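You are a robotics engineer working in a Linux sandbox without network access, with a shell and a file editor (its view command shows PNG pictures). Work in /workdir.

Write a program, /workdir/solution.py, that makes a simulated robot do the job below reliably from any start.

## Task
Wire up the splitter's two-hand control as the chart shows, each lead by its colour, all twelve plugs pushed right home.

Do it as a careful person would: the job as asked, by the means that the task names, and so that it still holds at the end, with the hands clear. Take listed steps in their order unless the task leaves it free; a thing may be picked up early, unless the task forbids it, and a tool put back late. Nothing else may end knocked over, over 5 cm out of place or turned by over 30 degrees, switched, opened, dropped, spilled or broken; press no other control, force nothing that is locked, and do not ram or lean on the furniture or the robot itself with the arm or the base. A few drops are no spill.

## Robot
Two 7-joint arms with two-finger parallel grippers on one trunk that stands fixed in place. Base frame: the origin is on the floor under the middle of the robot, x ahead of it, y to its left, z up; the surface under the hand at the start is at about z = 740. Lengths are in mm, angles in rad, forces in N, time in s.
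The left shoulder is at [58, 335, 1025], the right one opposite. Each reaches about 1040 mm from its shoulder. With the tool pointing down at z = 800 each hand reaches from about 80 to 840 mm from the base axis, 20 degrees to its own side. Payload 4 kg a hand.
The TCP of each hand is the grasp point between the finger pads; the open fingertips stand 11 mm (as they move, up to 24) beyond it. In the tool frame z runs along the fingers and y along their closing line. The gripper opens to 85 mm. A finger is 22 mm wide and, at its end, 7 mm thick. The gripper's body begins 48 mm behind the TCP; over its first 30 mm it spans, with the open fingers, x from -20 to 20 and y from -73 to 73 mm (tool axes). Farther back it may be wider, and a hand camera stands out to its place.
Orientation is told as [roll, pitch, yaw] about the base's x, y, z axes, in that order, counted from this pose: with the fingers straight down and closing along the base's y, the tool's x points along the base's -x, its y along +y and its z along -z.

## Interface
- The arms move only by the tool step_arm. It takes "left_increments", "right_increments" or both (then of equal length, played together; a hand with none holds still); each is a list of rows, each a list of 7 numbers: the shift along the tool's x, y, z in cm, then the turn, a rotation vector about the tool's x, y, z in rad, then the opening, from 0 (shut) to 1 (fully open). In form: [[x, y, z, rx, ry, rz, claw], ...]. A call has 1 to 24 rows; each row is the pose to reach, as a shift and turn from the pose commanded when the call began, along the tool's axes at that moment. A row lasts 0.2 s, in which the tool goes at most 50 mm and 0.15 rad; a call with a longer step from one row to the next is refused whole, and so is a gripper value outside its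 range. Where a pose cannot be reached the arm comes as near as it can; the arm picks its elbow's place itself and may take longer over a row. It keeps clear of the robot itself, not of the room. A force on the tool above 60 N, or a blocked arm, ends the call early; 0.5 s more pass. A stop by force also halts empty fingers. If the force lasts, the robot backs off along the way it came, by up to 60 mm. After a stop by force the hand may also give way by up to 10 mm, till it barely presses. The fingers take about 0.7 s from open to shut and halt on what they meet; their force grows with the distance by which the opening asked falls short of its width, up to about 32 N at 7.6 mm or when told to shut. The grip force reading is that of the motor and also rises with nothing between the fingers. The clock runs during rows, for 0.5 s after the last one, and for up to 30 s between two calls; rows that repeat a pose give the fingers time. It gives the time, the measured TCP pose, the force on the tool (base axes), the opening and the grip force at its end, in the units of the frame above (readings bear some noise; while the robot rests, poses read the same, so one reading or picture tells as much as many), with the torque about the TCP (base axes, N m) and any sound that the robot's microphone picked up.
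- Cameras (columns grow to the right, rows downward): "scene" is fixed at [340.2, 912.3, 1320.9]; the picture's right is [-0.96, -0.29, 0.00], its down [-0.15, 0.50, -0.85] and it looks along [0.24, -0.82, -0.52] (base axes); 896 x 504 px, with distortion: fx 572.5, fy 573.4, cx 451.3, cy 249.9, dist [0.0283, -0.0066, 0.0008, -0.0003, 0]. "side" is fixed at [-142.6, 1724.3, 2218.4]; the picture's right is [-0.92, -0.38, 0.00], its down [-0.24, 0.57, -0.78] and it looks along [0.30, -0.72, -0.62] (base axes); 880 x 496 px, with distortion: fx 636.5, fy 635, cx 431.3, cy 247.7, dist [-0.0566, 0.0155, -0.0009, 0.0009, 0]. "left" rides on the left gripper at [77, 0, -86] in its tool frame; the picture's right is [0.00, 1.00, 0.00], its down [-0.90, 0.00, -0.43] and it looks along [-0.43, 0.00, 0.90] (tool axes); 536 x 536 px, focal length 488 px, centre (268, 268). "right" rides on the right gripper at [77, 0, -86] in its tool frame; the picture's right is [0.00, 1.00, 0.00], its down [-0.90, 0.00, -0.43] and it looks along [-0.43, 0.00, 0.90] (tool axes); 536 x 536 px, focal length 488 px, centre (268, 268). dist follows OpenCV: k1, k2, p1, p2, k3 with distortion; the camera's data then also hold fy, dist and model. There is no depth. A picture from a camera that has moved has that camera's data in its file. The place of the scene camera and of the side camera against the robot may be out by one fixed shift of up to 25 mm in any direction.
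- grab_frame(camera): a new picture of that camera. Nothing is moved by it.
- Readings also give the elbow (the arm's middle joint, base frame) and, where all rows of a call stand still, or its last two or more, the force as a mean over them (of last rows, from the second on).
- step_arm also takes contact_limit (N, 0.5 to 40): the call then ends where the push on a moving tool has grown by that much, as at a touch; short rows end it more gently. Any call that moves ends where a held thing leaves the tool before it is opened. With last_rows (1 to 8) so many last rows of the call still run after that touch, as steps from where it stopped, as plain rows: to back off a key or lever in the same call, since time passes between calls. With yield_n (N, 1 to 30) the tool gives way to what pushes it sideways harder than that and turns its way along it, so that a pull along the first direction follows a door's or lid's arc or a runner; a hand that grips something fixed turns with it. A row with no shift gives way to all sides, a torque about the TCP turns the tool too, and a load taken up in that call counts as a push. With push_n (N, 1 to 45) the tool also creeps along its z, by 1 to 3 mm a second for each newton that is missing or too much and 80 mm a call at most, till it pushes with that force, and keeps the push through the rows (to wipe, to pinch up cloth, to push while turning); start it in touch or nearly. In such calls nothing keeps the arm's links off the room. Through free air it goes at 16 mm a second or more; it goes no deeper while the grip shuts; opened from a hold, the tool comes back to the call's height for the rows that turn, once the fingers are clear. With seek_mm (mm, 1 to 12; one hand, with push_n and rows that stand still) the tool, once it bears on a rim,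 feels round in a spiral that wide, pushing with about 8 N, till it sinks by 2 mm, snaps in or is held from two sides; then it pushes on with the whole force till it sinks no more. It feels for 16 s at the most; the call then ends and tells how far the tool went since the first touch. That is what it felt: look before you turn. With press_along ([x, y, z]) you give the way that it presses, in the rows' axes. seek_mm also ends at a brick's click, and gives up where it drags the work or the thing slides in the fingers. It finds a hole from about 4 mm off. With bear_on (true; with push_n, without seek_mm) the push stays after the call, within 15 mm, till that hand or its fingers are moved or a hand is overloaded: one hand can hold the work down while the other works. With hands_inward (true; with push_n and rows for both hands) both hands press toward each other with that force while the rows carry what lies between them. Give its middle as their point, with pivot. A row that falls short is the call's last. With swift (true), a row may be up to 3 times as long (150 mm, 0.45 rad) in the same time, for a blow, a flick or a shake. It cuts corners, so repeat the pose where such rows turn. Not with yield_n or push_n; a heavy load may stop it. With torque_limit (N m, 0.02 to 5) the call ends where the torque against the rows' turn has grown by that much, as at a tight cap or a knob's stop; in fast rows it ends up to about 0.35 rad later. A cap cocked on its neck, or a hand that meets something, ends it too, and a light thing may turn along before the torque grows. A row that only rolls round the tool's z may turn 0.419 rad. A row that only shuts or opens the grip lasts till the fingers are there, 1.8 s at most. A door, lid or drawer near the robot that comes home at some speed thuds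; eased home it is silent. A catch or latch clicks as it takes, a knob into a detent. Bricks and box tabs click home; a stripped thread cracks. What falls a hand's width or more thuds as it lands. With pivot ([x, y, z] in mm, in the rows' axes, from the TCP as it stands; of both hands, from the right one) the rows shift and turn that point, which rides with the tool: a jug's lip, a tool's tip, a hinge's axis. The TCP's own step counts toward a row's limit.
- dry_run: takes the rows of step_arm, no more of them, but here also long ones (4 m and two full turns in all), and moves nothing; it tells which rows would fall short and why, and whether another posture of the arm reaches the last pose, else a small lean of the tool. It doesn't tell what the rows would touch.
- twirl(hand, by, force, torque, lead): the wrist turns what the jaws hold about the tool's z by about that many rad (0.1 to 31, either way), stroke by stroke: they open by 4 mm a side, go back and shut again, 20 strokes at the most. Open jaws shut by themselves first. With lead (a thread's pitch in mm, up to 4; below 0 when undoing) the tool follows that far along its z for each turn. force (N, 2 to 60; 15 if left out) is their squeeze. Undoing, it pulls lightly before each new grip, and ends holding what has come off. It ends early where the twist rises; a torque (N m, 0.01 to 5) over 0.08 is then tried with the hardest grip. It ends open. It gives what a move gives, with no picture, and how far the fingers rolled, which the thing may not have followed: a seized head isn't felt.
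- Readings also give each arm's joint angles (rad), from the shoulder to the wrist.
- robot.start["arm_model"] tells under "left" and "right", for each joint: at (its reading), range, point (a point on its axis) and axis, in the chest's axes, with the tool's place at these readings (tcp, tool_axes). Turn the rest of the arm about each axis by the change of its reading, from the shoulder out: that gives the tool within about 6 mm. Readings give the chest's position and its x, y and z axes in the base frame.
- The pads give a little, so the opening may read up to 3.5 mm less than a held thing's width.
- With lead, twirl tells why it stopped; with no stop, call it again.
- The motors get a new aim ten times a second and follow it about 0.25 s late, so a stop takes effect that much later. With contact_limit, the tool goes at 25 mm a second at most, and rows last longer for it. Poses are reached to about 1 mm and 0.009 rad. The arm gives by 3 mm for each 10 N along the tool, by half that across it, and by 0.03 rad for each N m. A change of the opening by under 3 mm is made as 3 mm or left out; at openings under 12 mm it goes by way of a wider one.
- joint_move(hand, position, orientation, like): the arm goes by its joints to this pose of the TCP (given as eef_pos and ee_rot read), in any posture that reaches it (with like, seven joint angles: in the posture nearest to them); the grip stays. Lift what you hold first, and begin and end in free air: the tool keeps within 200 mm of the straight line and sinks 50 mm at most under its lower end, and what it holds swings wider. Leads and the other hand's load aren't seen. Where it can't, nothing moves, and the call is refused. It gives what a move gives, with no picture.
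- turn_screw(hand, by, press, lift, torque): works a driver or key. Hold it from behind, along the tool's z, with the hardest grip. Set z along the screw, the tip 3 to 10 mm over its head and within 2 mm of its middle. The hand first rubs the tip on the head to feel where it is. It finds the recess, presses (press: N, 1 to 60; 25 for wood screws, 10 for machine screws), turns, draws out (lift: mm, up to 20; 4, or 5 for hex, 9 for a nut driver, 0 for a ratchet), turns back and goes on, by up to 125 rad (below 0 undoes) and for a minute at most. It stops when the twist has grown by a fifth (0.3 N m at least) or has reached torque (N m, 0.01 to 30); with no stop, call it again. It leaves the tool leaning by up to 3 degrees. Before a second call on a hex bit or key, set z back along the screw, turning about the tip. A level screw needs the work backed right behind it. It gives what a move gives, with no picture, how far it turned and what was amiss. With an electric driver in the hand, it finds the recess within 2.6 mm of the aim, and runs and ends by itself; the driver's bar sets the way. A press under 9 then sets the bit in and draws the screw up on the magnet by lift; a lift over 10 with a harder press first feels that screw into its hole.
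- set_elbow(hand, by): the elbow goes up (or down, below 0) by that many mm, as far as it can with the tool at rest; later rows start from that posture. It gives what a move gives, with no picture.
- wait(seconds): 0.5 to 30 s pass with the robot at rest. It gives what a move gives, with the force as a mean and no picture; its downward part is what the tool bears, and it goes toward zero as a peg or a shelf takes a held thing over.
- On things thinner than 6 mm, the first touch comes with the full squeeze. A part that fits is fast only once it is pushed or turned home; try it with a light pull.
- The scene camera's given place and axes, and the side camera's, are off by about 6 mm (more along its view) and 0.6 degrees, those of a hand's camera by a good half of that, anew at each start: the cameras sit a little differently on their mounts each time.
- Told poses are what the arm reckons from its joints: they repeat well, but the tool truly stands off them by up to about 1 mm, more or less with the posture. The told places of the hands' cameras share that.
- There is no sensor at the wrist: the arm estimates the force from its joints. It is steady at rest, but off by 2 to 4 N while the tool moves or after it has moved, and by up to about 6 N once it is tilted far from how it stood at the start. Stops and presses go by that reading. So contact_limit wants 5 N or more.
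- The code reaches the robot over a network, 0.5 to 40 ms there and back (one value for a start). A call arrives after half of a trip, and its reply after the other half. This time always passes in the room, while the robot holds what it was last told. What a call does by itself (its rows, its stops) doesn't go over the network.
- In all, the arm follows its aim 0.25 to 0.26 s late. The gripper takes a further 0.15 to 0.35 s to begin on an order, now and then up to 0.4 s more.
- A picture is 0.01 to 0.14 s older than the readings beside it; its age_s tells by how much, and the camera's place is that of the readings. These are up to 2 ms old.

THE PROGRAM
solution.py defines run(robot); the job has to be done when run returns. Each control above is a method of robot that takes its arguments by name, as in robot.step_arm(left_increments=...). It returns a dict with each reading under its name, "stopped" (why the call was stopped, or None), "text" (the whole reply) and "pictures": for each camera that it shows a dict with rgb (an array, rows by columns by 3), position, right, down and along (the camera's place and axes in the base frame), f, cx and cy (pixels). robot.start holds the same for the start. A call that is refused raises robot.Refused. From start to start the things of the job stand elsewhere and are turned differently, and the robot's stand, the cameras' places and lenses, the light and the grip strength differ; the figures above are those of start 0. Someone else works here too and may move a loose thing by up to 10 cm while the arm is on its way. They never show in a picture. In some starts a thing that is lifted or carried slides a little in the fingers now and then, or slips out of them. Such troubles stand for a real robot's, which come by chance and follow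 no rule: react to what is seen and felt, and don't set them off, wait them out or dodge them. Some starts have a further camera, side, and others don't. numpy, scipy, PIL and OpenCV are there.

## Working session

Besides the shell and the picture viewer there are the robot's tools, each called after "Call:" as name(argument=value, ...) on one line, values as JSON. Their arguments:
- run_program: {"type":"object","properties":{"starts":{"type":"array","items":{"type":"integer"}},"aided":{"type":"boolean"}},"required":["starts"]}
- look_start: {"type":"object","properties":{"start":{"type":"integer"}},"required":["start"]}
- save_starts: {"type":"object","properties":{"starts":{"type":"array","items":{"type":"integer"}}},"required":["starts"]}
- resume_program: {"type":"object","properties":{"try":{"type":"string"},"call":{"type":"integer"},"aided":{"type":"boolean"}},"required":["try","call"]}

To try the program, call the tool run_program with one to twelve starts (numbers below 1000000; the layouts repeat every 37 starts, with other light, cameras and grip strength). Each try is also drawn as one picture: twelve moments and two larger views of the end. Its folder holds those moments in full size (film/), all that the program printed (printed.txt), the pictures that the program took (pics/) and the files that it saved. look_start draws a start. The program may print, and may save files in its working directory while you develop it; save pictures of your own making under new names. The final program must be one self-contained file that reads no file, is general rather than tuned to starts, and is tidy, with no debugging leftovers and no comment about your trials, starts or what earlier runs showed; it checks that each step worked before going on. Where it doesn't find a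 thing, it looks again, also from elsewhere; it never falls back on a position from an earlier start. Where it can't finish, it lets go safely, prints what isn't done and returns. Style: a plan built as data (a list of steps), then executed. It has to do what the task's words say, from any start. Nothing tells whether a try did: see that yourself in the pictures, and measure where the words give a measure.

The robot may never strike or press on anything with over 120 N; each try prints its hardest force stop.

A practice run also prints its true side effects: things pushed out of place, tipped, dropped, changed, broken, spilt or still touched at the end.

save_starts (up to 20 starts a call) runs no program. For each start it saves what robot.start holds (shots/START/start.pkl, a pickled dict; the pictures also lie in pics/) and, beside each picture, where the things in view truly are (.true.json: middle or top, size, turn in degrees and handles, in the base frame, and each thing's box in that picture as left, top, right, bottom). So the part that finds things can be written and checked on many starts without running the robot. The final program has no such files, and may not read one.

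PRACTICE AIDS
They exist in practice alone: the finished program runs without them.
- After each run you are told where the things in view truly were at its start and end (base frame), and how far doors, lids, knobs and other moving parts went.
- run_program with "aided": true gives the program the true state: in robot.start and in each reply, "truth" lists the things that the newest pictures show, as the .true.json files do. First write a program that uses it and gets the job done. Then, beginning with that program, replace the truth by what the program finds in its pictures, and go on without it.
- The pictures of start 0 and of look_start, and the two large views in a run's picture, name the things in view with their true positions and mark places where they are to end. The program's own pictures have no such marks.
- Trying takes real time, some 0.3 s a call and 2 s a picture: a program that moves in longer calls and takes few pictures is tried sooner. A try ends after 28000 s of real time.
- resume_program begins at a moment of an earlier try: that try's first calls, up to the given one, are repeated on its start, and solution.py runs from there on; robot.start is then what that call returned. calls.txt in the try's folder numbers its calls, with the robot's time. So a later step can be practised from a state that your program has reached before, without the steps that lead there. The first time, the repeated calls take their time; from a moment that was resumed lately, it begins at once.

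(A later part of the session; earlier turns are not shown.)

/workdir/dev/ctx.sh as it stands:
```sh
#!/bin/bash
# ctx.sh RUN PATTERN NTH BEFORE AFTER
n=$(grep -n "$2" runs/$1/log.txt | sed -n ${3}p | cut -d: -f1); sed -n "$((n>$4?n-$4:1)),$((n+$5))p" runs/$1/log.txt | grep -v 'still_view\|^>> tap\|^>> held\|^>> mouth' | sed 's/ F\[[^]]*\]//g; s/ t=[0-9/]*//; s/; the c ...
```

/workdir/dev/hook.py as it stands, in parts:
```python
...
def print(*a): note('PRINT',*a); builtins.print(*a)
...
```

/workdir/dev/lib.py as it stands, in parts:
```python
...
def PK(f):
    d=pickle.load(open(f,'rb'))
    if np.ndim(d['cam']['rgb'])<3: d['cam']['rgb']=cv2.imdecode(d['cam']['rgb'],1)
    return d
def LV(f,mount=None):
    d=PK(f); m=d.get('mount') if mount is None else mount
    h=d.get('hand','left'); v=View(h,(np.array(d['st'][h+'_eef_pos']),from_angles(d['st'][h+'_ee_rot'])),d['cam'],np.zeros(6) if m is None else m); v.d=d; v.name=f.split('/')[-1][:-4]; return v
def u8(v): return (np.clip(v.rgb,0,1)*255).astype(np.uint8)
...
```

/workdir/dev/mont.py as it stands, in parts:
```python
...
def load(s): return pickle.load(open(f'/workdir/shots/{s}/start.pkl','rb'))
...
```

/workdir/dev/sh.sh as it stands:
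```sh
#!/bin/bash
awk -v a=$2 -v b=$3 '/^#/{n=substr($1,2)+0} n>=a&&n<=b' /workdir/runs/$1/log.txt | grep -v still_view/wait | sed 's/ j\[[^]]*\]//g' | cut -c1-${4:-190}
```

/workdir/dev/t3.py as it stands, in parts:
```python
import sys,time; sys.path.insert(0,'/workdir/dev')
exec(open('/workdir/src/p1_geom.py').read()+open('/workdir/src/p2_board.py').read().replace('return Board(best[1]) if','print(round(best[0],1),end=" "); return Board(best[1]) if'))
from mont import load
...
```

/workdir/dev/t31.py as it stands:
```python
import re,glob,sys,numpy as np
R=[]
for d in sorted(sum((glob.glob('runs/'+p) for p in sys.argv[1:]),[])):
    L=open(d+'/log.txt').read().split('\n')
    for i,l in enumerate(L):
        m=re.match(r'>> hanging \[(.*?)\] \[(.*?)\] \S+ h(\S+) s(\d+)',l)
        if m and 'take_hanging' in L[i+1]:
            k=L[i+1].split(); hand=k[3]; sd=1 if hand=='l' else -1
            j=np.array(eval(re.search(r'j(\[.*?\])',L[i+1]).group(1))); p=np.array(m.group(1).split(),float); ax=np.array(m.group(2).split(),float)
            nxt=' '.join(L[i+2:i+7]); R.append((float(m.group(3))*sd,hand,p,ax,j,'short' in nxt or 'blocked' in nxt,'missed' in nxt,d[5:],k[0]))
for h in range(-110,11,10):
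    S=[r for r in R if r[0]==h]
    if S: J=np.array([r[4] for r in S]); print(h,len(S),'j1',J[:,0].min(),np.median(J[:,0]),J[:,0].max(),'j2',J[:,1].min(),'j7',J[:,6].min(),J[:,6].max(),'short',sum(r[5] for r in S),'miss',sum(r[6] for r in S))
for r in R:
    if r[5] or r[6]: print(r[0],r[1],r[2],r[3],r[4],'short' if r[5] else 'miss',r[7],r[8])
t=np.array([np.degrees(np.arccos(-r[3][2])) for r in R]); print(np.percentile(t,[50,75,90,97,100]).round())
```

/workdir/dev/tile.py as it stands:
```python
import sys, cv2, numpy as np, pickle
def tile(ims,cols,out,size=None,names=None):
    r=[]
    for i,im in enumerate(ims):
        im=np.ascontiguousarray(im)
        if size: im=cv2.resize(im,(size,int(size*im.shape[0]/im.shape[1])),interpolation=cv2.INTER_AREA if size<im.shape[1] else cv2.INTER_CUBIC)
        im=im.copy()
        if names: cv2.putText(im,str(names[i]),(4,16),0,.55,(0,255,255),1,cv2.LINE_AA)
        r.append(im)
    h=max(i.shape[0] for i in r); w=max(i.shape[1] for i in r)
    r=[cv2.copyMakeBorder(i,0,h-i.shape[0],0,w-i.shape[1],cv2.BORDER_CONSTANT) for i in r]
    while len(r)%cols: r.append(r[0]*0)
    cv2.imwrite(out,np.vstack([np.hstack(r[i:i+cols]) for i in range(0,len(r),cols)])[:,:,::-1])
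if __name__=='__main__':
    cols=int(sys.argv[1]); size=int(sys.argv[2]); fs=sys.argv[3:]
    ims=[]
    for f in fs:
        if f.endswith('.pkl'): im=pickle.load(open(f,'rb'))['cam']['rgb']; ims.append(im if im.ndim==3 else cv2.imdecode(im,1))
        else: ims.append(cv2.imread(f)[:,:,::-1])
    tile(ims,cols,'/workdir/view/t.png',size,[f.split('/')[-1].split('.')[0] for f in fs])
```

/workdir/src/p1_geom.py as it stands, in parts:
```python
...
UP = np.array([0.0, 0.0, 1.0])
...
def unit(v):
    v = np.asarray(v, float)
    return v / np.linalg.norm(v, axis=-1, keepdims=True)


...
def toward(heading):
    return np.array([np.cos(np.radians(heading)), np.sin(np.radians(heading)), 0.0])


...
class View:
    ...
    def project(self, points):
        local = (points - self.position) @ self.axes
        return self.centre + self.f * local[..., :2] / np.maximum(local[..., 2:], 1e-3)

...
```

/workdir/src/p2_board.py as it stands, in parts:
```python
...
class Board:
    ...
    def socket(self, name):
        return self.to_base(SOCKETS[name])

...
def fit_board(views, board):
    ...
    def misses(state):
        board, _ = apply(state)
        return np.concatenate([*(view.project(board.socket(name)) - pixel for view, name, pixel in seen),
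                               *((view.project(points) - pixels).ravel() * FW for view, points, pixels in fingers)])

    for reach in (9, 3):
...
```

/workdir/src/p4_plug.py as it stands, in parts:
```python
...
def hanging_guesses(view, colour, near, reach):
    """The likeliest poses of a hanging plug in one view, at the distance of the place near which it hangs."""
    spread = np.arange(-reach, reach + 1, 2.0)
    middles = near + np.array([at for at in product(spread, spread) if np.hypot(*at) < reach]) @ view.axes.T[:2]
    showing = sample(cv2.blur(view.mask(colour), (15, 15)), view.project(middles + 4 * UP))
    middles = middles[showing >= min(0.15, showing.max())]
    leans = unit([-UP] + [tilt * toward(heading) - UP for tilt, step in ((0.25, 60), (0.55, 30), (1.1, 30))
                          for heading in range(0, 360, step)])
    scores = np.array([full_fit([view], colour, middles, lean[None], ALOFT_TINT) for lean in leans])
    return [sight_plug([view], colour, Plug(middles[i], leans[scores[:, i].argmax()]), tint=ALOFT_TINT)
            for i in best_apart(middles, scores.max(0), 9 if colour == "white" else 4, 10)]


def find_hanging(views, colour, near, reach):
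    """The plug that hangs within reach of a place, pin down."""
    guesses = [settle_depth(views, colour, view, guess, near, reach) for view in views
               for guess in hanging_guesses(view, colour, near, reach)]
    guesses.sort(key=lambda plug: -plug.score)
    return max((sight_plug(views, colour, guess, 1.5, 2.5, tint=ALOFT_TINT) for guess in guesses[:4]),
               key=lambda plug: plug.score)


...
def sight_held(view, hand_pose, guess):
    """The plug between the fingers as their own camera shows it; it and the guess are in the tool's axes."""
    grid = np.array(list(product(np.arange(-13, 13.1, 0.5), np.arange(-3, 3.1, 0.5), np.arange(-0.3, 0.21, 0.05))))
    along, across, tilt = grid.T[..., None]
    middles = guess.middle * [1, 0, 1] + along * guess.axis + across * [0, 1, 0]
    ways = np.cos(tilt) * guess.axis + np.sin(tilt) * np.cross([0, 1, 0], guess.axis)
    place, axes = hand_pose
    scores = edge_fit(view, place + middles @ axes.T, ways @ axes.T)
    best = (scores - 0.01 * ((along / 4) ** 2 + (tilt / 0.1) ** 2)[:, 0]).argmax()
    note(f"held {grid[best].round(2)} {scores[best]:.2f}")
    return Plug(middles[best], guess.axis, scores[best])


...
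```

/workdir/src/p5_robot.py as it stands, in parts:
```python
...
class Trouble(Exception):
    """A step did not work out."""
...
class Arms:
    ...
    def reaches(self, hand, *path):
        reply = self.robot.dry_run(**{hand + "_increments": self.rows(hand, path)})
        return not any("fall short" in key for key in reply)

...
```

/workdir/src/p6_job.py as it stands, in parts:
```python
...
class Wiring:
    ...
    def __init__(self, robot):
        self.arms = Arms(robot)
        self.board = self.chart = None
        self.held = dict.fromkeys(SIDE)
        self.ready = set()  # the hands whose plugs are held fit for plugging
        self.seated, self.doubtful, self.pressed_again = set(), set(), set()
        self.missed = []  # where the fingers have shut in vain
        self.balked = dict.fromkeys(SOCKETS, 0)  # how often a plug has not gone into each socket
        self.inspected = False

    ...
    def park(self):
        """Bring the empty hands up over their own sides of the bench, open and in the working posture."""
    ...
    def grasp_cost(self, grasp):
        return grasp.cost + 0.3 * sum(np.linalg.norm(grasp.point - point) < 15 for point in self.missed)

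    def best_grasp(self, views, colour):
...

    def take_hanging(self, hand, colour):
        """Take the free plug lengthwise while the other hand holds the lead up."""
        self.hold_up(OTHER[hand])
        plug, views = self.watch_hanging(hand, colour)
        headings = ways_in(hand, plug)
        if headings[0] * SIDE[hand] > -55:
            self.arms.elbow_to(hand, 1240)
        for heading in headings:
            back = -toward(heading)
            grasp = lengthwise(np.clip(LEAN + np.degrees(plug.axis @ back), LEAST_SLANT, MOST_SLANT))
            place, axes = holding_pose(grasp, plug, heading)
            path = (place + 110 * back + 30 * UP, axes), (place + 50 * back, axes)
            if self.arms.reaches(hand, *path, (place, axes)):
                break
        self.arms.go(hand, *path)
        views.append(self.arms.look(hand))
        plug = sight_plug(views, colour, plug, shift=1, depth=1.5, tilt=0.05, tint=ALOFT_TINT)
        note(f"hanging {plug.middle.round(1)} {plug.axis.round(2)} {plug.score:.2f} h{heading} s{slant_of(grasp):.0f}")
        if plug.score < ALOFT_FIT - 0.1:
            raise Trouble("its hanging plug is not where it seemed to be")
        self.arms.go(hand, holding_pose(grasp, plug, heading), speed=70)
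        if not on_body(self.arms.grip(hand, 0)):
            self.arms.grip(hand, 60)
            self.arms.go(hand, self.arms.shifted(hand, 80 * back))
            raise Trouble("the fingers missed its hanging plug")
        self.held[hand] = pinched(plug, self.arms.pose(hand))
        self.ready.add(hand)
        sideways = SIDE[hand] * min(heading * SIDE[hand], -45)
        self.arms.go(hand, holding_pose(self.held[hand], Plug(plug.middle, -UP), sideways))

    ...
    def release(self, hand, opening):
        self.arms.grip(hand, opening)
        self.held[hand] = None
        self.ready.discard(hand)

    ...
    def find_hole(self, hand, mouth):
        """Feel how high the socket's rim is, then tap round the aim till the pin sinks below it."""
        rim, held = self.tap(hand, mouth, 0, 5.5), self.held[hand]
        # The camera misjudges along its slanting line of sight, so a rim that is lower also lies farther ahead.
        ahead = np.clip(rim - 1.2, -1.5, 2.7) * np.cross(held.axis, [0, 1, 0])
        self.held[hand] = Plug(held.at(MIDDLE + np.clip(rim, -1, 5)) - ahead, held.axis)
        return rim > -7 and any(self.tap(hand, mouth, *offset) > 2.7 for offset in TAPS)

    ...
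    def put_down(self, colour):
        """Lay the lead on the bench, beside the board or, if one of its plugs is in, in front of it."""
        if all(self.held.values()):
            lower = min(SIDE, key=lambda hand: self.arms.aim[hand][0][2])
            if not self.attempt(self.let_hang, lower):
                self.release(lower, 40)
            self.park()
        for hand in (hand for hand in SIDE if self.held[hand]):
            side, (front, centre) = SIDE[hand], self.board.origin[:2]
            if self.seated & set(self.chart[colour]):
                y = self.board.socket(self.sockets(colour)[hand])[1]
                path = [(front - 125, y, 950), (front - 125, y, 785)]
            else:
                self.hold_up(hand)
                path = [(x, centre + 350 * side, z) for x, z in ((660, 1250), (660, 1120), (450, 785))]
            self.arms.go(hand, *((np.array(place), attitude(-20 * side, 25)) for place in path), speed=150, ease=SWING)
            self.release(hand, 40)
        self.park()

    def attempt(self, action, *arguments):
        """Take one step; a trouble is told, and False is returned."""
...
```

```bash
cd /workdir && python - <<'E'
def edit(p,pairs):
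    s=open(p).read()
    for a,b in pairs:
        assert s.count(a)==1,a
        s=s.replace(a,b)
    open(p,'w').write(s)
edit('src/p2_board.py',[(' / ZS]',' / 0.1]'),('''        return np.concatenate([*(view.project(board.socket(name)) - pixel for view, name, pixel in seen),
                               *((view.project(points) - pixels).ravel() * FW for view, points, pixels in fingers)])
''','''        sockets = [(view, board.socket(name), pixel) for view, name, pixel in seen]
        return np.vstack([view.project(points) - pixels for view, points, pixels in sockets + fingers]).ravel()
''')])
edit('src/p4_plug.py',[('np.arange(-3, 3.1, 0.5), np.arange(-0.3','np.arange(-2, 2.1, 0.5), np.arange(-0.3')])
edit('src/p6_job.py',[('np.clip(rim - 1.2, -1.5, 2.7)','np.clip(rim - 1, -1.5, 3)')])
E
awk '/^#/{n=substr($1,2)+0} n>=112&&n<=372' runs/036_start2015/log.txt | grep -v 'still_view\|watch_hanging\|park\|recover' | sed 's/ t=[0-9/]*//; s/take_hanging/th/' | cut -c1-170
```

```text
#112 pic left spot_lead/look_from 
#113 pic right spot_lead/look_from 
#114 pick_up r [433,-210,896] F[2,-1,0] op85.1 j[-0.5,1.0,-1.5,1.9,-2.1,-1.4,-0.7] e1269  
#115 pic right pick_up 
#116 pick_up r [407,-161,842] F[1,-1,-1] op28.1 j[-0.3,1.0,-1.4,2.0,-2.0,-1.2,-1.0] e1251  
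#117 pic right pick_up 
>> lying [ 404.5 -162.3  747.6] [-0.84 -0.54 -0.06] 2.13 0.6 True 28
#118 pick_up/feel r [406,-162,766] F[2,2,0] op28.1 j[-0.3,1.1,-1.3,2.0,-1.9,-1.1,-1.1] e1207  
#119 pick_up/grip r [406,-162,766] F[2,2,0] op14.4 j[-0.3,1.1,-1.3,2.0,-1.9,-1.1,-1.1] e1207  
#120 th/hold_up r [471,-160,1289] F[2,0,-4] op14.4 j[-1.0,0.5,-2.3,1.6,-2.0,-1.4,-1.0] e1394  
#121 th/hold_up r [466,-26,1338] F[2,1,-3] op14.4 j[-0.5,0.8,-2.3,1.4,-2.1,-1.3,-0.3] e1329  
>> hanging [509.5 -13.2 992.9] [ 0.47 -0.78 -0.41] 1.07
#140 th l [484,52,991] F[2,0,2] op60.3 j[-0.8,1.9,-1.6,2.3,-0.2,-0.4,-0.8] e884  
#141 pic left th 
>> hanging [510.1 -14.  992.5] [ 0.47 -0.78 -0.41] 0.85 h-70 s28
#142 th l [502,4,991] F[3,0,2] op60.3 j[-0.7,2.0,-1.6,2.3,-0.2,-0.5,-0.9] e875  
#143 th/grip l [502,4,991] F[3,0,2] op0.0 j[-0.7,2.0,-1.6,2.3,-0.2,-0.5,-0.9] e874  
#144 th/grip l [502,4,991] F[3,0,2] op60.3 j[-0.7,2.0,-1.6,2.3,-0.2,-0.5,-0.9] e874  
#145 th l [474,79,991] F[4,-2,1] op60.3 j[-0.9,1.9,-1.6,2.4,-0.3,-0.3,-0.9] e894  
>> PRINT th: the fingers missed its hanging plug.
#148 th/hold_up r [466,-26,1338] F[2,3,-4] op14.4 j[-0.5,0.8,-2.3,1.4,-2.1,-1.3,-0.3] e1329  
>> hanging [510.3 -17.3 990.7] [ 0.81 -0.52 -0.26] 1.12
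#172 th/elbow_to l [391,89,1090] F[1,-1,0] op60.3 j[-0.4,1.0,-2.3,2.0,-1.9,-1.6,-1.1] e1242  
#185 th l [507,49,992] F[3,1,2] op60.3 j[-0.7,2.0,-1.8,2.4,-0.5,-0.7,0.3] e875  
#186 pic left th 
>> hanging [510.4 -17.9 990.3] [ 0.82 -0.52 -0.26] 0.95 h-100 s28
#187 th l [499,0,992] F[2,0,1] op60.3 j[-0.5,2.0,-1.8,2.4,-0.3,-0.9,0.2] e874  
#188 th/grip l [499,0,992] F[2,0,1] op0.0 j[-0.5,2.0,-1.8,2.4,-0.3,-0.9,0.2] e874  
#189 th/grip l [499,0,992] F[2,0,1] op59.9 j[-0.5,2.0,-1.8,2.4,-0.3,-0.9,0.2] e874  
#190 th l [513,78,992] F[2,0,1] op59.9 j[-0.8,1.9,-1.7,2.4,-0.5,-0.6,0.2] e902  
>> PRINT th: the fingers missed its hanging plug.
#193 th/hold_up r [466,-26,1338] F[2,2,-2] op14.4 j[-0.5,0.8,-2.3,1.4,-2.1,-1.3,-0.3] e1329  
>> hanging [510.  -13.7 992.5] [ 0.47 -0.78 -0.41] 1.04
#214 th l [483,51,991] F[3,0,1] op59.9 j[-0.8,1.9,-1.6,2.3,-0.3,-0.4,-0.8] e882  
#215 pic left th 
>> hanging [511.4 -16.  991.3] [ 0.47 -0.78 -0.41] 0.85 h-70 s28
#216 th l [501,2,990] F[3,0,2] op59.9 j[-0.7,2.0,-1.7,2.3,-0.2,-0.5,-0.8] e867  
#217 th/grip l [501,2,990] F[3,0,2] op0.0 j[-0.7,2.0,-1.7,2.3,-0.2,-0.5,-0.8] e867  
#218 th/grip l [501,2,990] F[3,0,2] op59.9 j[-0.7,2.0,-1.7,2.3,-0.2,-0.5,-0.8] e867  
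#219 th l [474,78,990] F[3,0,2] op59.9 j[-0.9,1.9,-1.6,2.4,-0.3,-0.3,-0.8] e888  
>> PRINT th: the fingers missed its hanging plug.
#222 put_down/hold_up r [466,-26,1338] F[3,2,-3] op14.4 j[-0.5,0.8,-2.3,1.4,-2.1,-1.3,-0.3] e1328  
#223 put_down r [598,-351,1021] F[1,1,-1] op14.4 j[-0.9,1.1,-1.8,1.6,-1.9,-1.4,-0.5] e1229  
#224 put_down r [448,-351,784] F[3,1,-2] op14.4 j[-1.1,1.4,-1.5,2.4,-1.3,-1.2,-1.1] e1110  
#225 release/grip r [448,-351,784] F[3,1,-2] op40.0 j[-1.1,1.4,-1.5,2.4,-1.3,-1.2,-1.1] e1111  
#227 rise/feel r [449,-351,905] F[2,0,-3] op40.0 j[-1.2,1.1,-1.8,2.3,-1.7,-1.2,-0.9] e1207  
#228 rise/feel r [449,-351,1019] F[2,2,-3] op40.0 j[-1.2,1.0,-2.1,2.0,-2.0,-1.4,-0.7] e1256  
#232 spot_lead/look_from l [469,329,1100] F[0,-1,1] op84.7 j[-0.8,0.7,-1.7,1.4,-2.4,-1.8,-0.7] e1344 | r [470,-330,1100] F[3,-1,0] op85.1 j[-0.8,0.7,-1.7,1.4,-2.4,-1.8,-0
#233 pic left spot_lead/look_from 
#234 pic right spot_lead/look_from 
#235 pick_up r [512,-281,900] F[1,0,-1] op85.1 j[-0.6,1.3,-1.8,1.7,-1.9,-1.7,2.0] e1154  
#236 pick_up r [513,-280,897] F[1,1,-1] op85.1 j[-0.6,1.3,-1.8,1.7,-1.9,-1.7,2.0] e1151  
#237 pic right pick_up 
#238 pick_up r [509,-335,841] F[2,2,0] op27.8 j[-0.7,1.4,-1.7,1.8,-1.8,-1.7,2.1] e1110  
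#239 pic right pick_up 
>> lying [ 513.1 -333.5  742.9] [ 0.99  0.05 -0.1 ] 2.12 0.7 True 28
#240 pick_up/feel r [508,-335,766] F[2,2,1] op27.8 j[-0.7,1.5,-1.6,1.8,-1.7,-1.6,2.1] e1061  
#241 pick_up/grip r [508,-335,766] F[2,2,1] op14.4 j[-0.7,1.5,-1.6,1.8,-1.7,-1.6,2.1] e1061  
#242 th/hold_up r [509,-334,1231] F[3,0,-4] op14.4 j[-1.5,0.7,-2.1,1.6,-2.5,-1.1,0.1] e1352  
#243 th/hold_up r [510,-333,1290] F[1,1,-3] op14.4 j[-1.7,0.5,-2.2,1.6,-2.5,-1.0,-0.2] e1393  
#244 th/hold_up r [468,-25,1339] F[4,1,-5] op14.4 j[-0.8,0.5,-2.0,1.3,-2.7,-1.0,0.0] e1393  
>> hanging [448.4   9.3 986.3] [-0.76  0.64 -0.06] 1.37
#281 th l [382,78,1055] F[1,-1,2] op59.9 j[0.0,0.8,-1.4,1.3,-2.5,-1.8,-0.6] e1331  
>> PRINT th: the left hand fell short of its aim.
#284 th/hold_up r [467,-26,1339] F[2,1,-4] op14.4 j[-0.8,0.5,-2.0,1.3,-2.7,-1.0,0.0] e1393  
>> hanging [455.1   1.6 982. ] [-0.84  0.54 -0.05] 1.41
#309 th l [380,66,1054] F[-1,-1,1] op59.9 j[0.0,0.8,-1.4,1.3,-2.5,-1.8,-0.6] e1335  
>> PRINT th: the left hand fell short of its aim.
#312 th/hold_up r [467,-26,1339] F[2,2,-3] op14.4 j[-0.8,0.5,-2.0,1.3,-2.7,-1.0,0.0] e1393  
>> hanging [456.2   2.1 982.1] [-0.84  0.53 -0.06] 1.40
#337 th l [381,66,1054] F[1,-2,1] op59.9 j[0.0,0.8,-1.4,1.3,-2.5,-1.8,-0.6] e1333  
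>> PRINT th: the left hand fell short of its aim.
#340 put_down/hold_up r [467,-25,1339] F[2,2,-4] op14.4 j[-0.8,0.5,-2.0,1.3,-2.7,-1.0,0.0] e1393  
#341 put_down r [598,-352,1022] F[2,-1,-2] op14.4 j[-0.9,0.7,-1.4,1.6,-2.3,-1.0,-0.2] e1346  
#342 put_down r [449,-351,785] F[3,0,-1] op14.4 j[-0.9,0.8,-0.9,2.4,-1.0,-0.5,-1.4] e1312  
#343 release/grip r [449,-351,785] F[3,0,-1] op40.0 j[-0.9,0.8,-0.9,2.4,-1.0,-0.5,-1.4] e1312  
#345 rise/feel r [449,-352,906] F[2,0,-4] op40.0 j[-1.2,0.6,-1.3,2.3,-2.2,-0.5,-0.4] e1385  
#346 rise/feel r [449,-351,1020] F[2,2,-3] op40.3 j[-1.5,0.6,-1.8,2.0,-2.5,-0.9,-0.2] e1382  
#350 spot_lead/look_from l [470,329,1100] F[0,-1,1] op84.7 j[-0.8,0.7,-1.7,1.4,-2.4,-1.8,-0.7] e1346 | r [470,-330,1100] F[1,0,-1] op85.1 j[-0.8,0.7,-1.7,1.4,-2.4,-1.8,-0
#351 pic left spot_lead/look_from 
#352 pic right spot_lead/look_from 
#353 pick_up r [583,-330,894] F[0,-1,1] op85.1 j[-0.5,0.9,-1.0,1.4,-2.4,-1.2,-2.1] e1301  
#354 pic right pick_up 
#355 pick_up r [635,-336,840] F[1,1,1] op20.7 j[-0.4,1.0,-0.9,1.3,-2.3,-1.2,-2.1] e1250  
#356 pic right pick_up 
>> lying [ 636.  -333.7  743.9] [-0.01  1.   -0.07] 2.17 0.8 True 21
#357 pick_up/feel r [635,-337,768] F[-1,0,2] op20.7 j[-0.4,1.1,-0.9,1.3,-2.3,-1.1,-2.1] e1216  
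#358 pick_up/grip r [635,-337,767] F[1,1,1] op14.8 j[-0.4,1.1,-0.9,1.3,-2.3,-1.1,-2.1] e1215  
#359 th/hold_up r [581,-338,1290] F[1,-1,-3] op14.8 j[-1.2,0.7,-2.1,1.4,-2.2,-1.2,-0.4] e1361  
#360 th/hold_up r [466,-26,1341] F[3,2,-3] op14.8 j[-0.7,0.7,-2.1,1.4,-2.4,-1.1,-0.2] e1361  
```

```bash
cd /workdir && cat > dev/t37.py <<'E'
from lib import *
import subprocess
run=sys.argv[1]; out=[]
for i,n in enumerate(sys.argv[2:]):
    v=LV(glob.glob(f'runs/{run}/p{int(n):04d}_*.pkl')[0]); im=u8(v); cv2.imwrite(f'/tmp/{n}.png',im[...,::-1]); out.append(f'/tmp/{n}.png')
subprocess.run(['python','dev/tile.py','4','400']+out)
E
ls runs/036_start2015/ | grep -E '^p0(1[1-9]|2[0-9])' | tr '\n' ' '; grep -n 'pic' runs/036_start2015/log.txt | awk '{split($1,a,"#"); if (a[2]>125&&a[2]<142 || a[2]>262 && a[2]<282) print a[2],$4}' | tr '\n' ';'
```

```text
p0112_left.pkl p0113_right.pkl p0115_right.pkl p0117_right.pkl p0132_left.pkl p0134_left.pkl p0136_left.pkl p0141_left.pkl p0167_left.pkl p0169_left.pkl p0171_left.pkl p0186_left.pkl p0206_left.pkl p0208_left.pkl p0210_left.pkl p0215_left.pkl p0233_left.pkl p0234_right.pkl p0237_right.pkl p0239_right.pkl p0263_left.pkl p0265_left.pkl p0267_left.pkl p0291_left.pkl p0293_left.pkl p0295_left.pkl 126 watch_hanging/still_view;128 watch_hanging/still_view;130 watch_hanging/still_view;132 watch_hanging/still_view;134 take_hanging/watch_hanging;136 take_hanging/watch_hanging;141 take_hanging;263 watch_hanging/still_view;265 take_hanging/watch_hanging;267 take_hanging/watch_hanging;
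```

```bash
cd /workdir && python dev/t37.py 036_start2015 115 132 136 141 186 263 265 267
```

```text
(no output)
```

View /workdir/view/t.png

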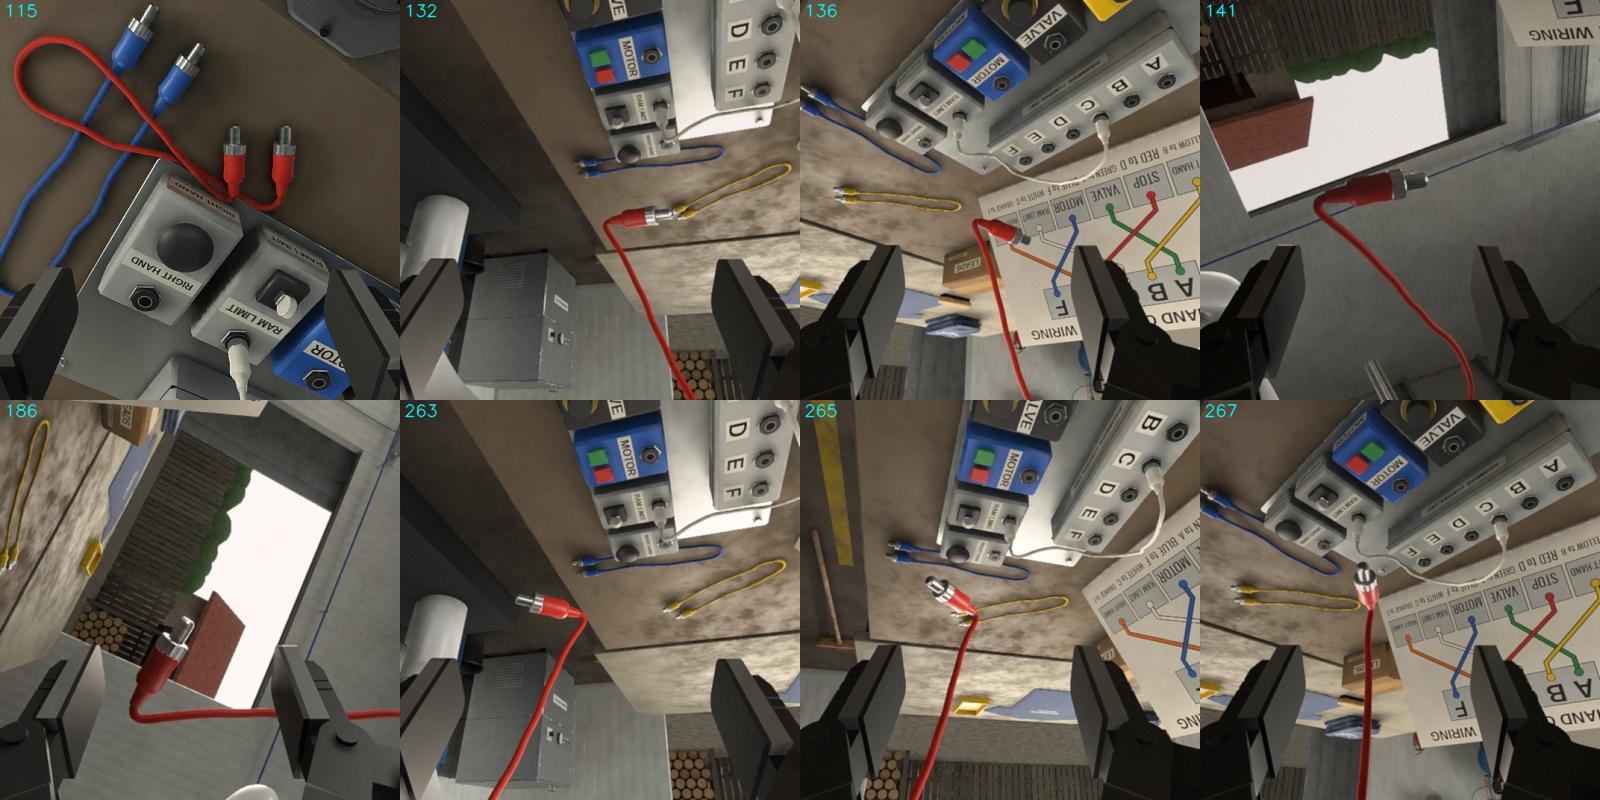

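```bash
cd /workdir && cat > dev/t38.py <<'E'
exec(open('dev/t31.py').read().split('for h in range')[0])
def cost(sd,ax,h):
    t=lambda a:np.array([np.cos(np.radians(a)),np.sin(np.radians(a)),0]); away,aside=(np.degrees(ax@t(h*sd+q)) for q in (0,90))
    return min(away-1,0)**2+(aside/10)**2+((h+65)/25)**2,away,aside
o=[]
for r in R:
    t=np.degrees(np.arccos(-r[3][2])); c=cost(1 if r[1]=='l' else -1,r[3],r[0])
    if t>40 or c[0]>120 or r[6]: o.append((round(t),round(c[0]),round(c[1]),round(c[2]),r[0],'short' if r[5] else 'miss' if r[6] else '',r[7][:13]+r[8]))
for x in sorted(o): print(*x)
print(len(R))
E
python dev/t38.py '02[2-9]*' '03*'; grep '>> hanging' runs/036_start2015/log.txt | sed -n 14,18p; cat dev/t22.py | head -40
```

```text
22 121 -9 -19 10.0  024_start28#51
26 143 -11 -23 -110.0  024_start23#77
26 231 -14 21 10.0  032_start36#1123
27 224 -14 -23 -110.0  032_start36#660
31 1 28 -8 -80.0 miss 022_start6#72
41 6 33 18 -110.0  032_start13#1194
42 0 39 -3 -70.0  032_start14#706
43 6 35 18 -110.0  032_start13#650
43 8 35 -18 -10.0  032_start36#847
44 6 36 18 -110.0  032_start17#683
44 7 34 20 -110.0  023_start17#399
46 7 36 20 -110.0  032_start35#724
46 118 -9 40 10.0 short 032_start31#671
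47 5 40 -12 -20.0 short 023_start14#532
48 27 6 42 10.0  023_start16#273
50 5 42 -13 -20.0  032_start17#239
50 16 36 26 10.0  032_start35#1232
51 5 44 -7 -10.0  023_start17#169
51 12 41 17 10.0  024_start30#154
51 15 38 -24 10.0  036_start2015#422
52 0 45 4 -70.0  032_start35#540
52 3 44 -10 -100.0  032_start31#393
52 7 42 15 -10.0  024_start19#130
53 2105 -45 8 -60.0 miss 032_start35#1053
54 5 45 7 -10.0  023_start14#261
54 5 46 2 -10.0 short 032_start13#350
54 5 46 2 -10.0 short 032_start35#345
54 23 1 46 -100.0  032_start14#383
55 5 46 7 -10.0  023_start13#240
55 5 47 2 -10.0  035_start35#18
55 24 2 47 -100.0  032_start36#389
55 968 -30 -36 -0.0 short 032_start35#1105
59 0 49 -5 -70.0  032_start36#1212
59 26 1 49 -100.0 short 024_start23#249
61 39 -2 -50 -110.0  032_start31#644
66 1 51 10 -70.0 miss 036_start2015#142
66 1 51 10 -70.0 miss 036_start2015#216
67 1 52 11 -70.0 miss 032_start17#160
69 13 49 21 10.0  032_start17#379
71 3 54 -5 -110.0  032_start35#1334
71 26 36 41 10.0  036_start2015#378
75 28 21 51 -100.0 miss 036_start2015#187
80 130 -9 56 -110.0  032_start17#303
94 14 52 23 10.0  023_start17#222
94 751 -26 51 -110.0  023_start17#120
95 780 -26 51 -110.0  032_start17#194
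533
>> hanging [512.7 -21.9 981.1] [ 0.5   0.8  -0.34] 1.39
>> hanging [512.7 -21.8 981.1] [ 0.49  0.81 -0.33] 1.42 h10 s28
>> hanging [511.5  21.6 979.7] [ 0.6  -0.48 -0.64] 1.50
>> hanging [510.9  20.4 980.3] [ 0.58 -0.52 -0.63] 1.39 h-10 s28
>> hanging [510.9 -36.3 957.6] [-0.03  0.04 -1.  ] 1.43
exec(open('/workdir/dev/lib.py').read())
H=np.array([480,0,975.]); C=pickle.load(open(f'dev/hang_{sys.argv[1]}.pkl','rb'))[int(sys.argv[2])::2]; E=[]
for fs,c,m,a in C:
    vs=[LV(f) for f in fs]; t0=time.time(); q=find_hanging(vs[:3],c,H,80); dt=time.time()-t0
    G=[settle_depth(vs[:3],c,v,g,H,80) for v in vs[:3] for g in hanging_guesses(v,c,H,80)]
    hits=sum(np.linalg.norm(g.middle-m)<4 for g in G); F=[g for g in G if np.linalg.norm(g.middle-m)>15]
    f=sight_plug(vs[:3],c,max(F,key=lambda g:g.score),1.5,2.5,tint=ALOFT_TINT).score if F else 0
    e=np.linalg.norm(q.middle-m); E.append(f"{q.score:.2f}/{f:.2f}/{hits}"+(f'!{e:.0f}{fs[0][5:22]}' if e>2 else ''))
print(' '.join(E),round(dt,1))
```

```bash
cd /workdir && python - <<'E'
def edit(p,pairs):
    s=open(p).read()
    for a,b in pairs:
        assert s.count(a)==1,a
        s=s.replace(a,b)
    open(p,'w').write(s)
edit('src/p4_plug.py',[('''    leans = unit([-UP] + [tilt * toward(heading) - UP for tilt, step in ((0.25, 60), (0.55, 30), (1.1, 30))
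                          for heading in range(0, 360, step)])
''','''    leans = np.array([np.sin(tilt) * toward(heading) - np.cos(tilt) * UP
                      for tilt, step in ((0, 360), (0.25, 60), (0.5, 30), (0.83, 30), (1.18, 24), (1.53, 20))
                      for heading in range(0, 360, step)])
'''),('"""The plug that hangs within reach of a place, pin down."""','"""The plug that hangs within reach of a place; a bend in its cable may hold it out level."""')])
edit('src/p6_job.py',[('''            if self.arms.reaches(hand, *path, (place, axes)):
                break
''','''            if self.arms.reaches(hand, *path, (place, axes)):
                break
        else:
            raise Trouble("its plug hangs too crooked to be reached")
'''),
('''        self.missed = []  # where the fingers have shut in vain
''','''        self.missed = []  # where the fingers have shut in vain
        self.laid = []  # where plugs have been put down, so that the other end is taken next
'''),
('''        return grasp.cost + 0.3 * sum(np.linalg.norm(grasp.point - point) < 15 for point in self.missed)
''','''        def near(points, reach):
            return sum(np.linalg.norm(grasp.point - point) < reach for point in points)

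        return grasp.cost + 0.3 * (near(self.missed, 15) + near(self.laid, 90))
'''),
('''            self.release(hand, 40)
        self.park()

    def attempt''','''            self.laid.append(path[-1])
            self.release(hand, 40)
        self.park()

    def attempt''')])
E
cat > dev/t39.py <<'E'
from lib import *
import re
from multiprocessing import Pool
def cases(run):
    L=open(run+'/log.txt').read().split('\n'); out=[]
    for i,l in enumerate(L):
        if l.startswith('>> hanging') and ' h' not in l[10:]:
            ps=[x.split() for x in L[i-5:i] if ' pic ' in x][-3:]; nums=[float(x) for x in re.findall(r'-?\d+\.\d*',l)]
            out.append(([f'{run}/p{int(p[0][1:]):04d}_{p[2]}.pkl' for p in ps],nums))
    return out
def one(c):
    fs,n=c; vs=[LV(f) for f in fs]; col=vs[0].d['colour']; t0=time.time(); q=find_hanging(vs,col,np.array([480,0,975.]),80)
    return fs[0][5:-4],col,np.linalg.norm(q.middle-n[:3]),np.degrees(np.arccos(min(1,q.axis@unit(n[3:6])))),n[6],q.score,q.axis.round(2),time.time()-t0
if __name__=='__main__':
    C=[c for r in sorted(glob.glob('runs/036_*'))+['runs/032_start17','runs/022_start6'] for c in cases(r)]
    C=[c for c in C if c[1][5]>-.65 or c[1][6]<1.15 or PK(c[0][0])['colour']=='white']
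    with Pool(2) as p: R=p.map(one,C)
    print(len(R),sum(r[1]=='white' for r in R),np.mean([r[-1] for r in R]))
    for r in R:
        if r[2]>1.5 or r[3]>5 or r[5]<1: print(*[round(x,2) if isinstance(x,float) else x for x in r])
E
time OMP_NUM_THREADS=1 python dev/t39.py
```

```text
44 32 4.801121895963496
036_start2009/p0060_left white 0.08 0.18 0.97 0.97 [-0.03 -0.49 -0.87] 6.47
036_start2015/p0132_left red 7.84 70.68 1.07 1.46 [0.99 0.13 0.08] 2.05
036_start2015/p0167_left red 3.74 44.14 1.12 1.46 [0.99 0.13 0.08] 1.91
036_start2015/p0206_left red 7.3 70.09 1.04 1.48 [0.99 0.12 0.07] 1.98
036_start2018/p0060_left white 0.04 0.16 0.98 0.98 [ 0.06 -0.5  -0.87] 7.17
036_start2033/p0062_left white 1094.14 0.06 1.17 1.17 [-0.08  0.48 -0.87] 5.19
032_start17/p0150_left red 6.46 68.62 1.02 1.44 [0.99 0.11 0.06] 2.13
032_start17/p0282_left red 3.06 34.98 1.09 1.42 [0.97 0.26 0.03] 2.1
022_start6/p0064_left white 85.91 51.35 1.05 1.05 [ 0.4   0.23 -0.89] 8.0
real	1m52.946s
user	3m29.847s
sys	0m1.386s
```

```bash
cd /workdir; dev/sh.sh 022_start6 64 64; dev/sh.sh 036_start2018 482 496 150 | grep -v 'park\|spot'; dev/sh.sh 036_start2021 432 503 150 | grep -v 'park\|spot\|recover\| pic '; dev/ctx.sh 036_start2033 'in the way' 1 5 0 150
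```

```text
#64 pic left watch_hanging/still_view [474,-11,1328]t18 [513,-29,988]t28 rerr[-0.2,-0.3,-0.2]t-2
#482 pick_up t=856/1620 l [616,409,897] F[-1,-2,1] op85.2 e1164  
#483 pic left pick_up 
#484 pick_up t=858/1623 l [541,371,844] F[-2,-1,-1] op28.5 e1162  
#485 pic left pick_up 
>> lying [542.9 376.9 748.5] [-0.63  0.78  0.05] 2.10 0.8 True 28
#486 pick_up/feel t=862/1628 l [542,371,777] F[-2,-2,2] op28.5 e1125 stopped in row 16 (left hand): the force on the tool changed by as much as was as
>> PRINT pick_up: something is in the way of the fingers.
#487 recover/wait t=864/1630   
#488 rise/feel t=869/1634 l [542,372,896] F[-1,-2,0] op28.5 e1197  
#489 rise/feel t=874/1638 l [542,372,1015] F[-2,-1,0] op28.5 e1253  
#490 rise/feel t=875/1638 l [542,372,1020] F[-1,-1,0] op28.5 e1261  
#432 pick_up t=783/1463 r [439,-455,897] F[1,-1,1] op84.7 e1199  
#434 pick_up t=785/1466 r [402,-407,841] F[1,-1,2] op28.3 e1185  
>> lying [ 402.  -413.8  745.4] [-0.75 -0.66  0.02] 2.17 0.2 True 28
#436 pick_up/feel t=789/1470 r [402,-406,778] F[1,-1,1] op28.3 e1146 stopped in row 16 (right hand): the force on the tool changed by as much as was a
>> PRINT pick_up: something is in the way of the fingers.
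#439 rise/feel t=796/1476 r [402,-407,897] F[0,-1,0] op28.3 e1219  
#440 rise/feel t=802/1480 r [403,-407,1015] F[0,-1,1] op28.3 e1277  
#441 rise/feel t=803/1481 r [403,-406,1020] F[0,-2,0] op28.3 e1279  
#448 pick_up t=812/1489 r [468,-453,897] F[0,-1,0] op85.0 e1174  
#450 pick_up t=814/1492 r [425,-427,847] F[1,-1,1] op28.3 e1157  
>> lying [ 419.7 -426.4  747. ] [-0.49 -0.87 -0.07] 2.09 0.3 True 28
#452 pick_up/feel t=818/1496 r [426,-426,775] F[1,-2,2] op28.3 e1111 stopped in row 16 (right hand): the force on the tool changed by as much as was a
#453 pick_up/grip t=820/1499 r [426,-426,778] F[1,-1,7] op0.0 e1114  
#454 pick_up/grip t=822/1501 r [426,-426,779] F[1,-1,0] op28.0 e1115  
#456 rise/feel t=828/1505 r [425,-426,895] F[1,-1,0] op28.0 e1194  
#457 rise/feel t=833/1508 r [425,-426,1016] F[1,0,0] op28.0 e1270  
#458 rise/feel t=834/1509 r [425,-426,1020] F[1,-1,0] op28.0 e1272  
#463 pick_up t=843/1518 r [441,-455,897] F[1,-1,0] op85.0 e1197  
#465 pick_up t=845/1521 r [426,-389,843] F[0,-1,0] op19.9 e1188  
>> lying [ 400.7 -414.7  748.3] [-0.75 -0.66 -0.01] 2.19 0.1 False 20
#467 pick_up/feel t=849/1526 r [427,-389,768] F[0,0,3] op19.9 e1137 stopped in row 16 (right hand): the force on the tool changed by as much as was as
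#468 pick_up/grip t=850/1529 r [427,-390,769] F[1,0,3] op0.0 e1138  
#469 pick_up t=852/1532 r [426,-390,802] F[1,-1,0] op0.0 e1162 stopped in row 3 (right hand): the held thing left the tool; the commanded pose is now 
>> PRINT pick_up: stopped in row 3 (right hand): the held thing left the tool; the commanded pose is now the measured one.
#472 rise/feel t=859/1538 r [426,-390,921] F[0,-1,0] op0.0 e1233  
#473 rise/feel t=864/1541 r [426,-390,1020] F[0,-2,0] op0.0 e1280  
#481 pick_up t=874/1551 r [443,-452,898] F[1,-1,1] op85.0 e1191  
#483 pick_up t=877/1554 r [439,-395,845] F[0,-2,1] op20.3 e1162  
>> lying [ 417.6 -424.6  749.4] [-0.48 -0.87 -0.08] 2.07 0.4 False 20
#485 pick_up/feel t=881/1558 r [438,-396,771] F[0,-1,0] op20.3 e1113  
#486 pick_up/grip t=882/1561 r [438,-396,771] F[0,-1,0] op1.0 e1113  
#487 pick_up t=884/1567 r [437,-440,786] F[1,0,1] op1.0 e1116  
#488 pick_up/grip t=886/1569 r [438,-441,786] F[1,0,1] op20.3 e1116  
#490 rise/feel t=892/1573 r [437,-441,905] F[0,0,0] op20.3 e1195  
#491 rise/feel t=897/1576 r [438,-441,1020] F[1,-1,0] op20.3 e1268  
#496 pick_up t=906/1585 r [474,-495,897] F[0,0,1] op85.0 e1163  
#498 pick_up t=909/1588 r [426,-466,843] F[1,-1,1] op28.0 e1140  
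>> lying [ 424.2 -470.6  746.4] [-0.45 -0.89 -0.1 ] 2.12 0.5 True 28
#500 pick_up/feel t=913/1591 r [426,-465,766] F[0,-2,2] op28.0 e1086  
#501 pick_up/grip t=914/1592 r [427,-466,766] F[0,-1,2] op14.3 e1086  
#502 take_hanging/hold_up t=919/1603 r [469,-468,1290] F[1,1,1] op14.3 e1289  
#503 take_hanging/hold_up t=922/1612 r [465,-27,1341] F[0,0,0] op14.3 e1362  
#882 pic left pick_up 
#883 pick_up l [577,569,844] op28.4 j[-1.0,1.3,-1.5,1.3,-1.9,-1.6,0.1] e1149  
#884 pic left pick_up 
>> lying [574.1 566.2 746.7] [-0.92  0.38 -0.07] 2.21 0.7 True 28
#885 pick_up/feel l [577,569,777] op28.4 j[-1.0,1.4,-1.4,1.3,-1.8,-1.5,0.0] e1113 stopped in row 16 (left hand): the force on the tool changed by as m
>> PRINT pick_up: something is in the way of the fingers.
```

```bash
cd /workdir && python - <<'E'
import pickle,numpy as np,glob,re
R=pickle.load(open('/tmp/R.pkl','rb')); A=np.vstack([r[(1,.1)] for r in R]); print(np.sort(A[:,6])[:14].round(2),np.median(A[:,6]))
for f in sorted(glob.glob('runs/0[23]*/log.txt')):
    L=open(f).read().split('\n')
    for i,l in enumerate(L):
        if 'press_home/look_at_held' in l:
            nx=[x[3:] for x in L[i+1:i+12] if x.startswith('>>')][:2]; print(f[5:-8],l.split()[0],nx)
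E
```

```text
[0.68 0.69 0.71 0.72 0.75 0.75 0.76 0.76 0.77 0.77 0.77 0.78 0.79 0.79] 0.972488770919287
024_start20 #588 ['held [ 3.   1.5 -0. ] 0.91', 'standing E [1.84 2.5 ]']
024_start23 #198 ['held [-0.5  1.  -0. ] 0.72', 'standing STOP [0.24 1.25]']
036_start2033 #253 ['held [3.5  1.5  0.15] 0.52', 'rock 26 3 16.1 None']
036_start2033 #261 ['held [ 5.   0.5 -0. ] 0.39', 'PRINT plug_in: its plug did not go into RAM LIMIT.']
036_start2033 #676 ['held [ 4.5  -0.5  -0.05] 0.53', 'PRINT plug_in: its plug did not go into MOTOR.']
```

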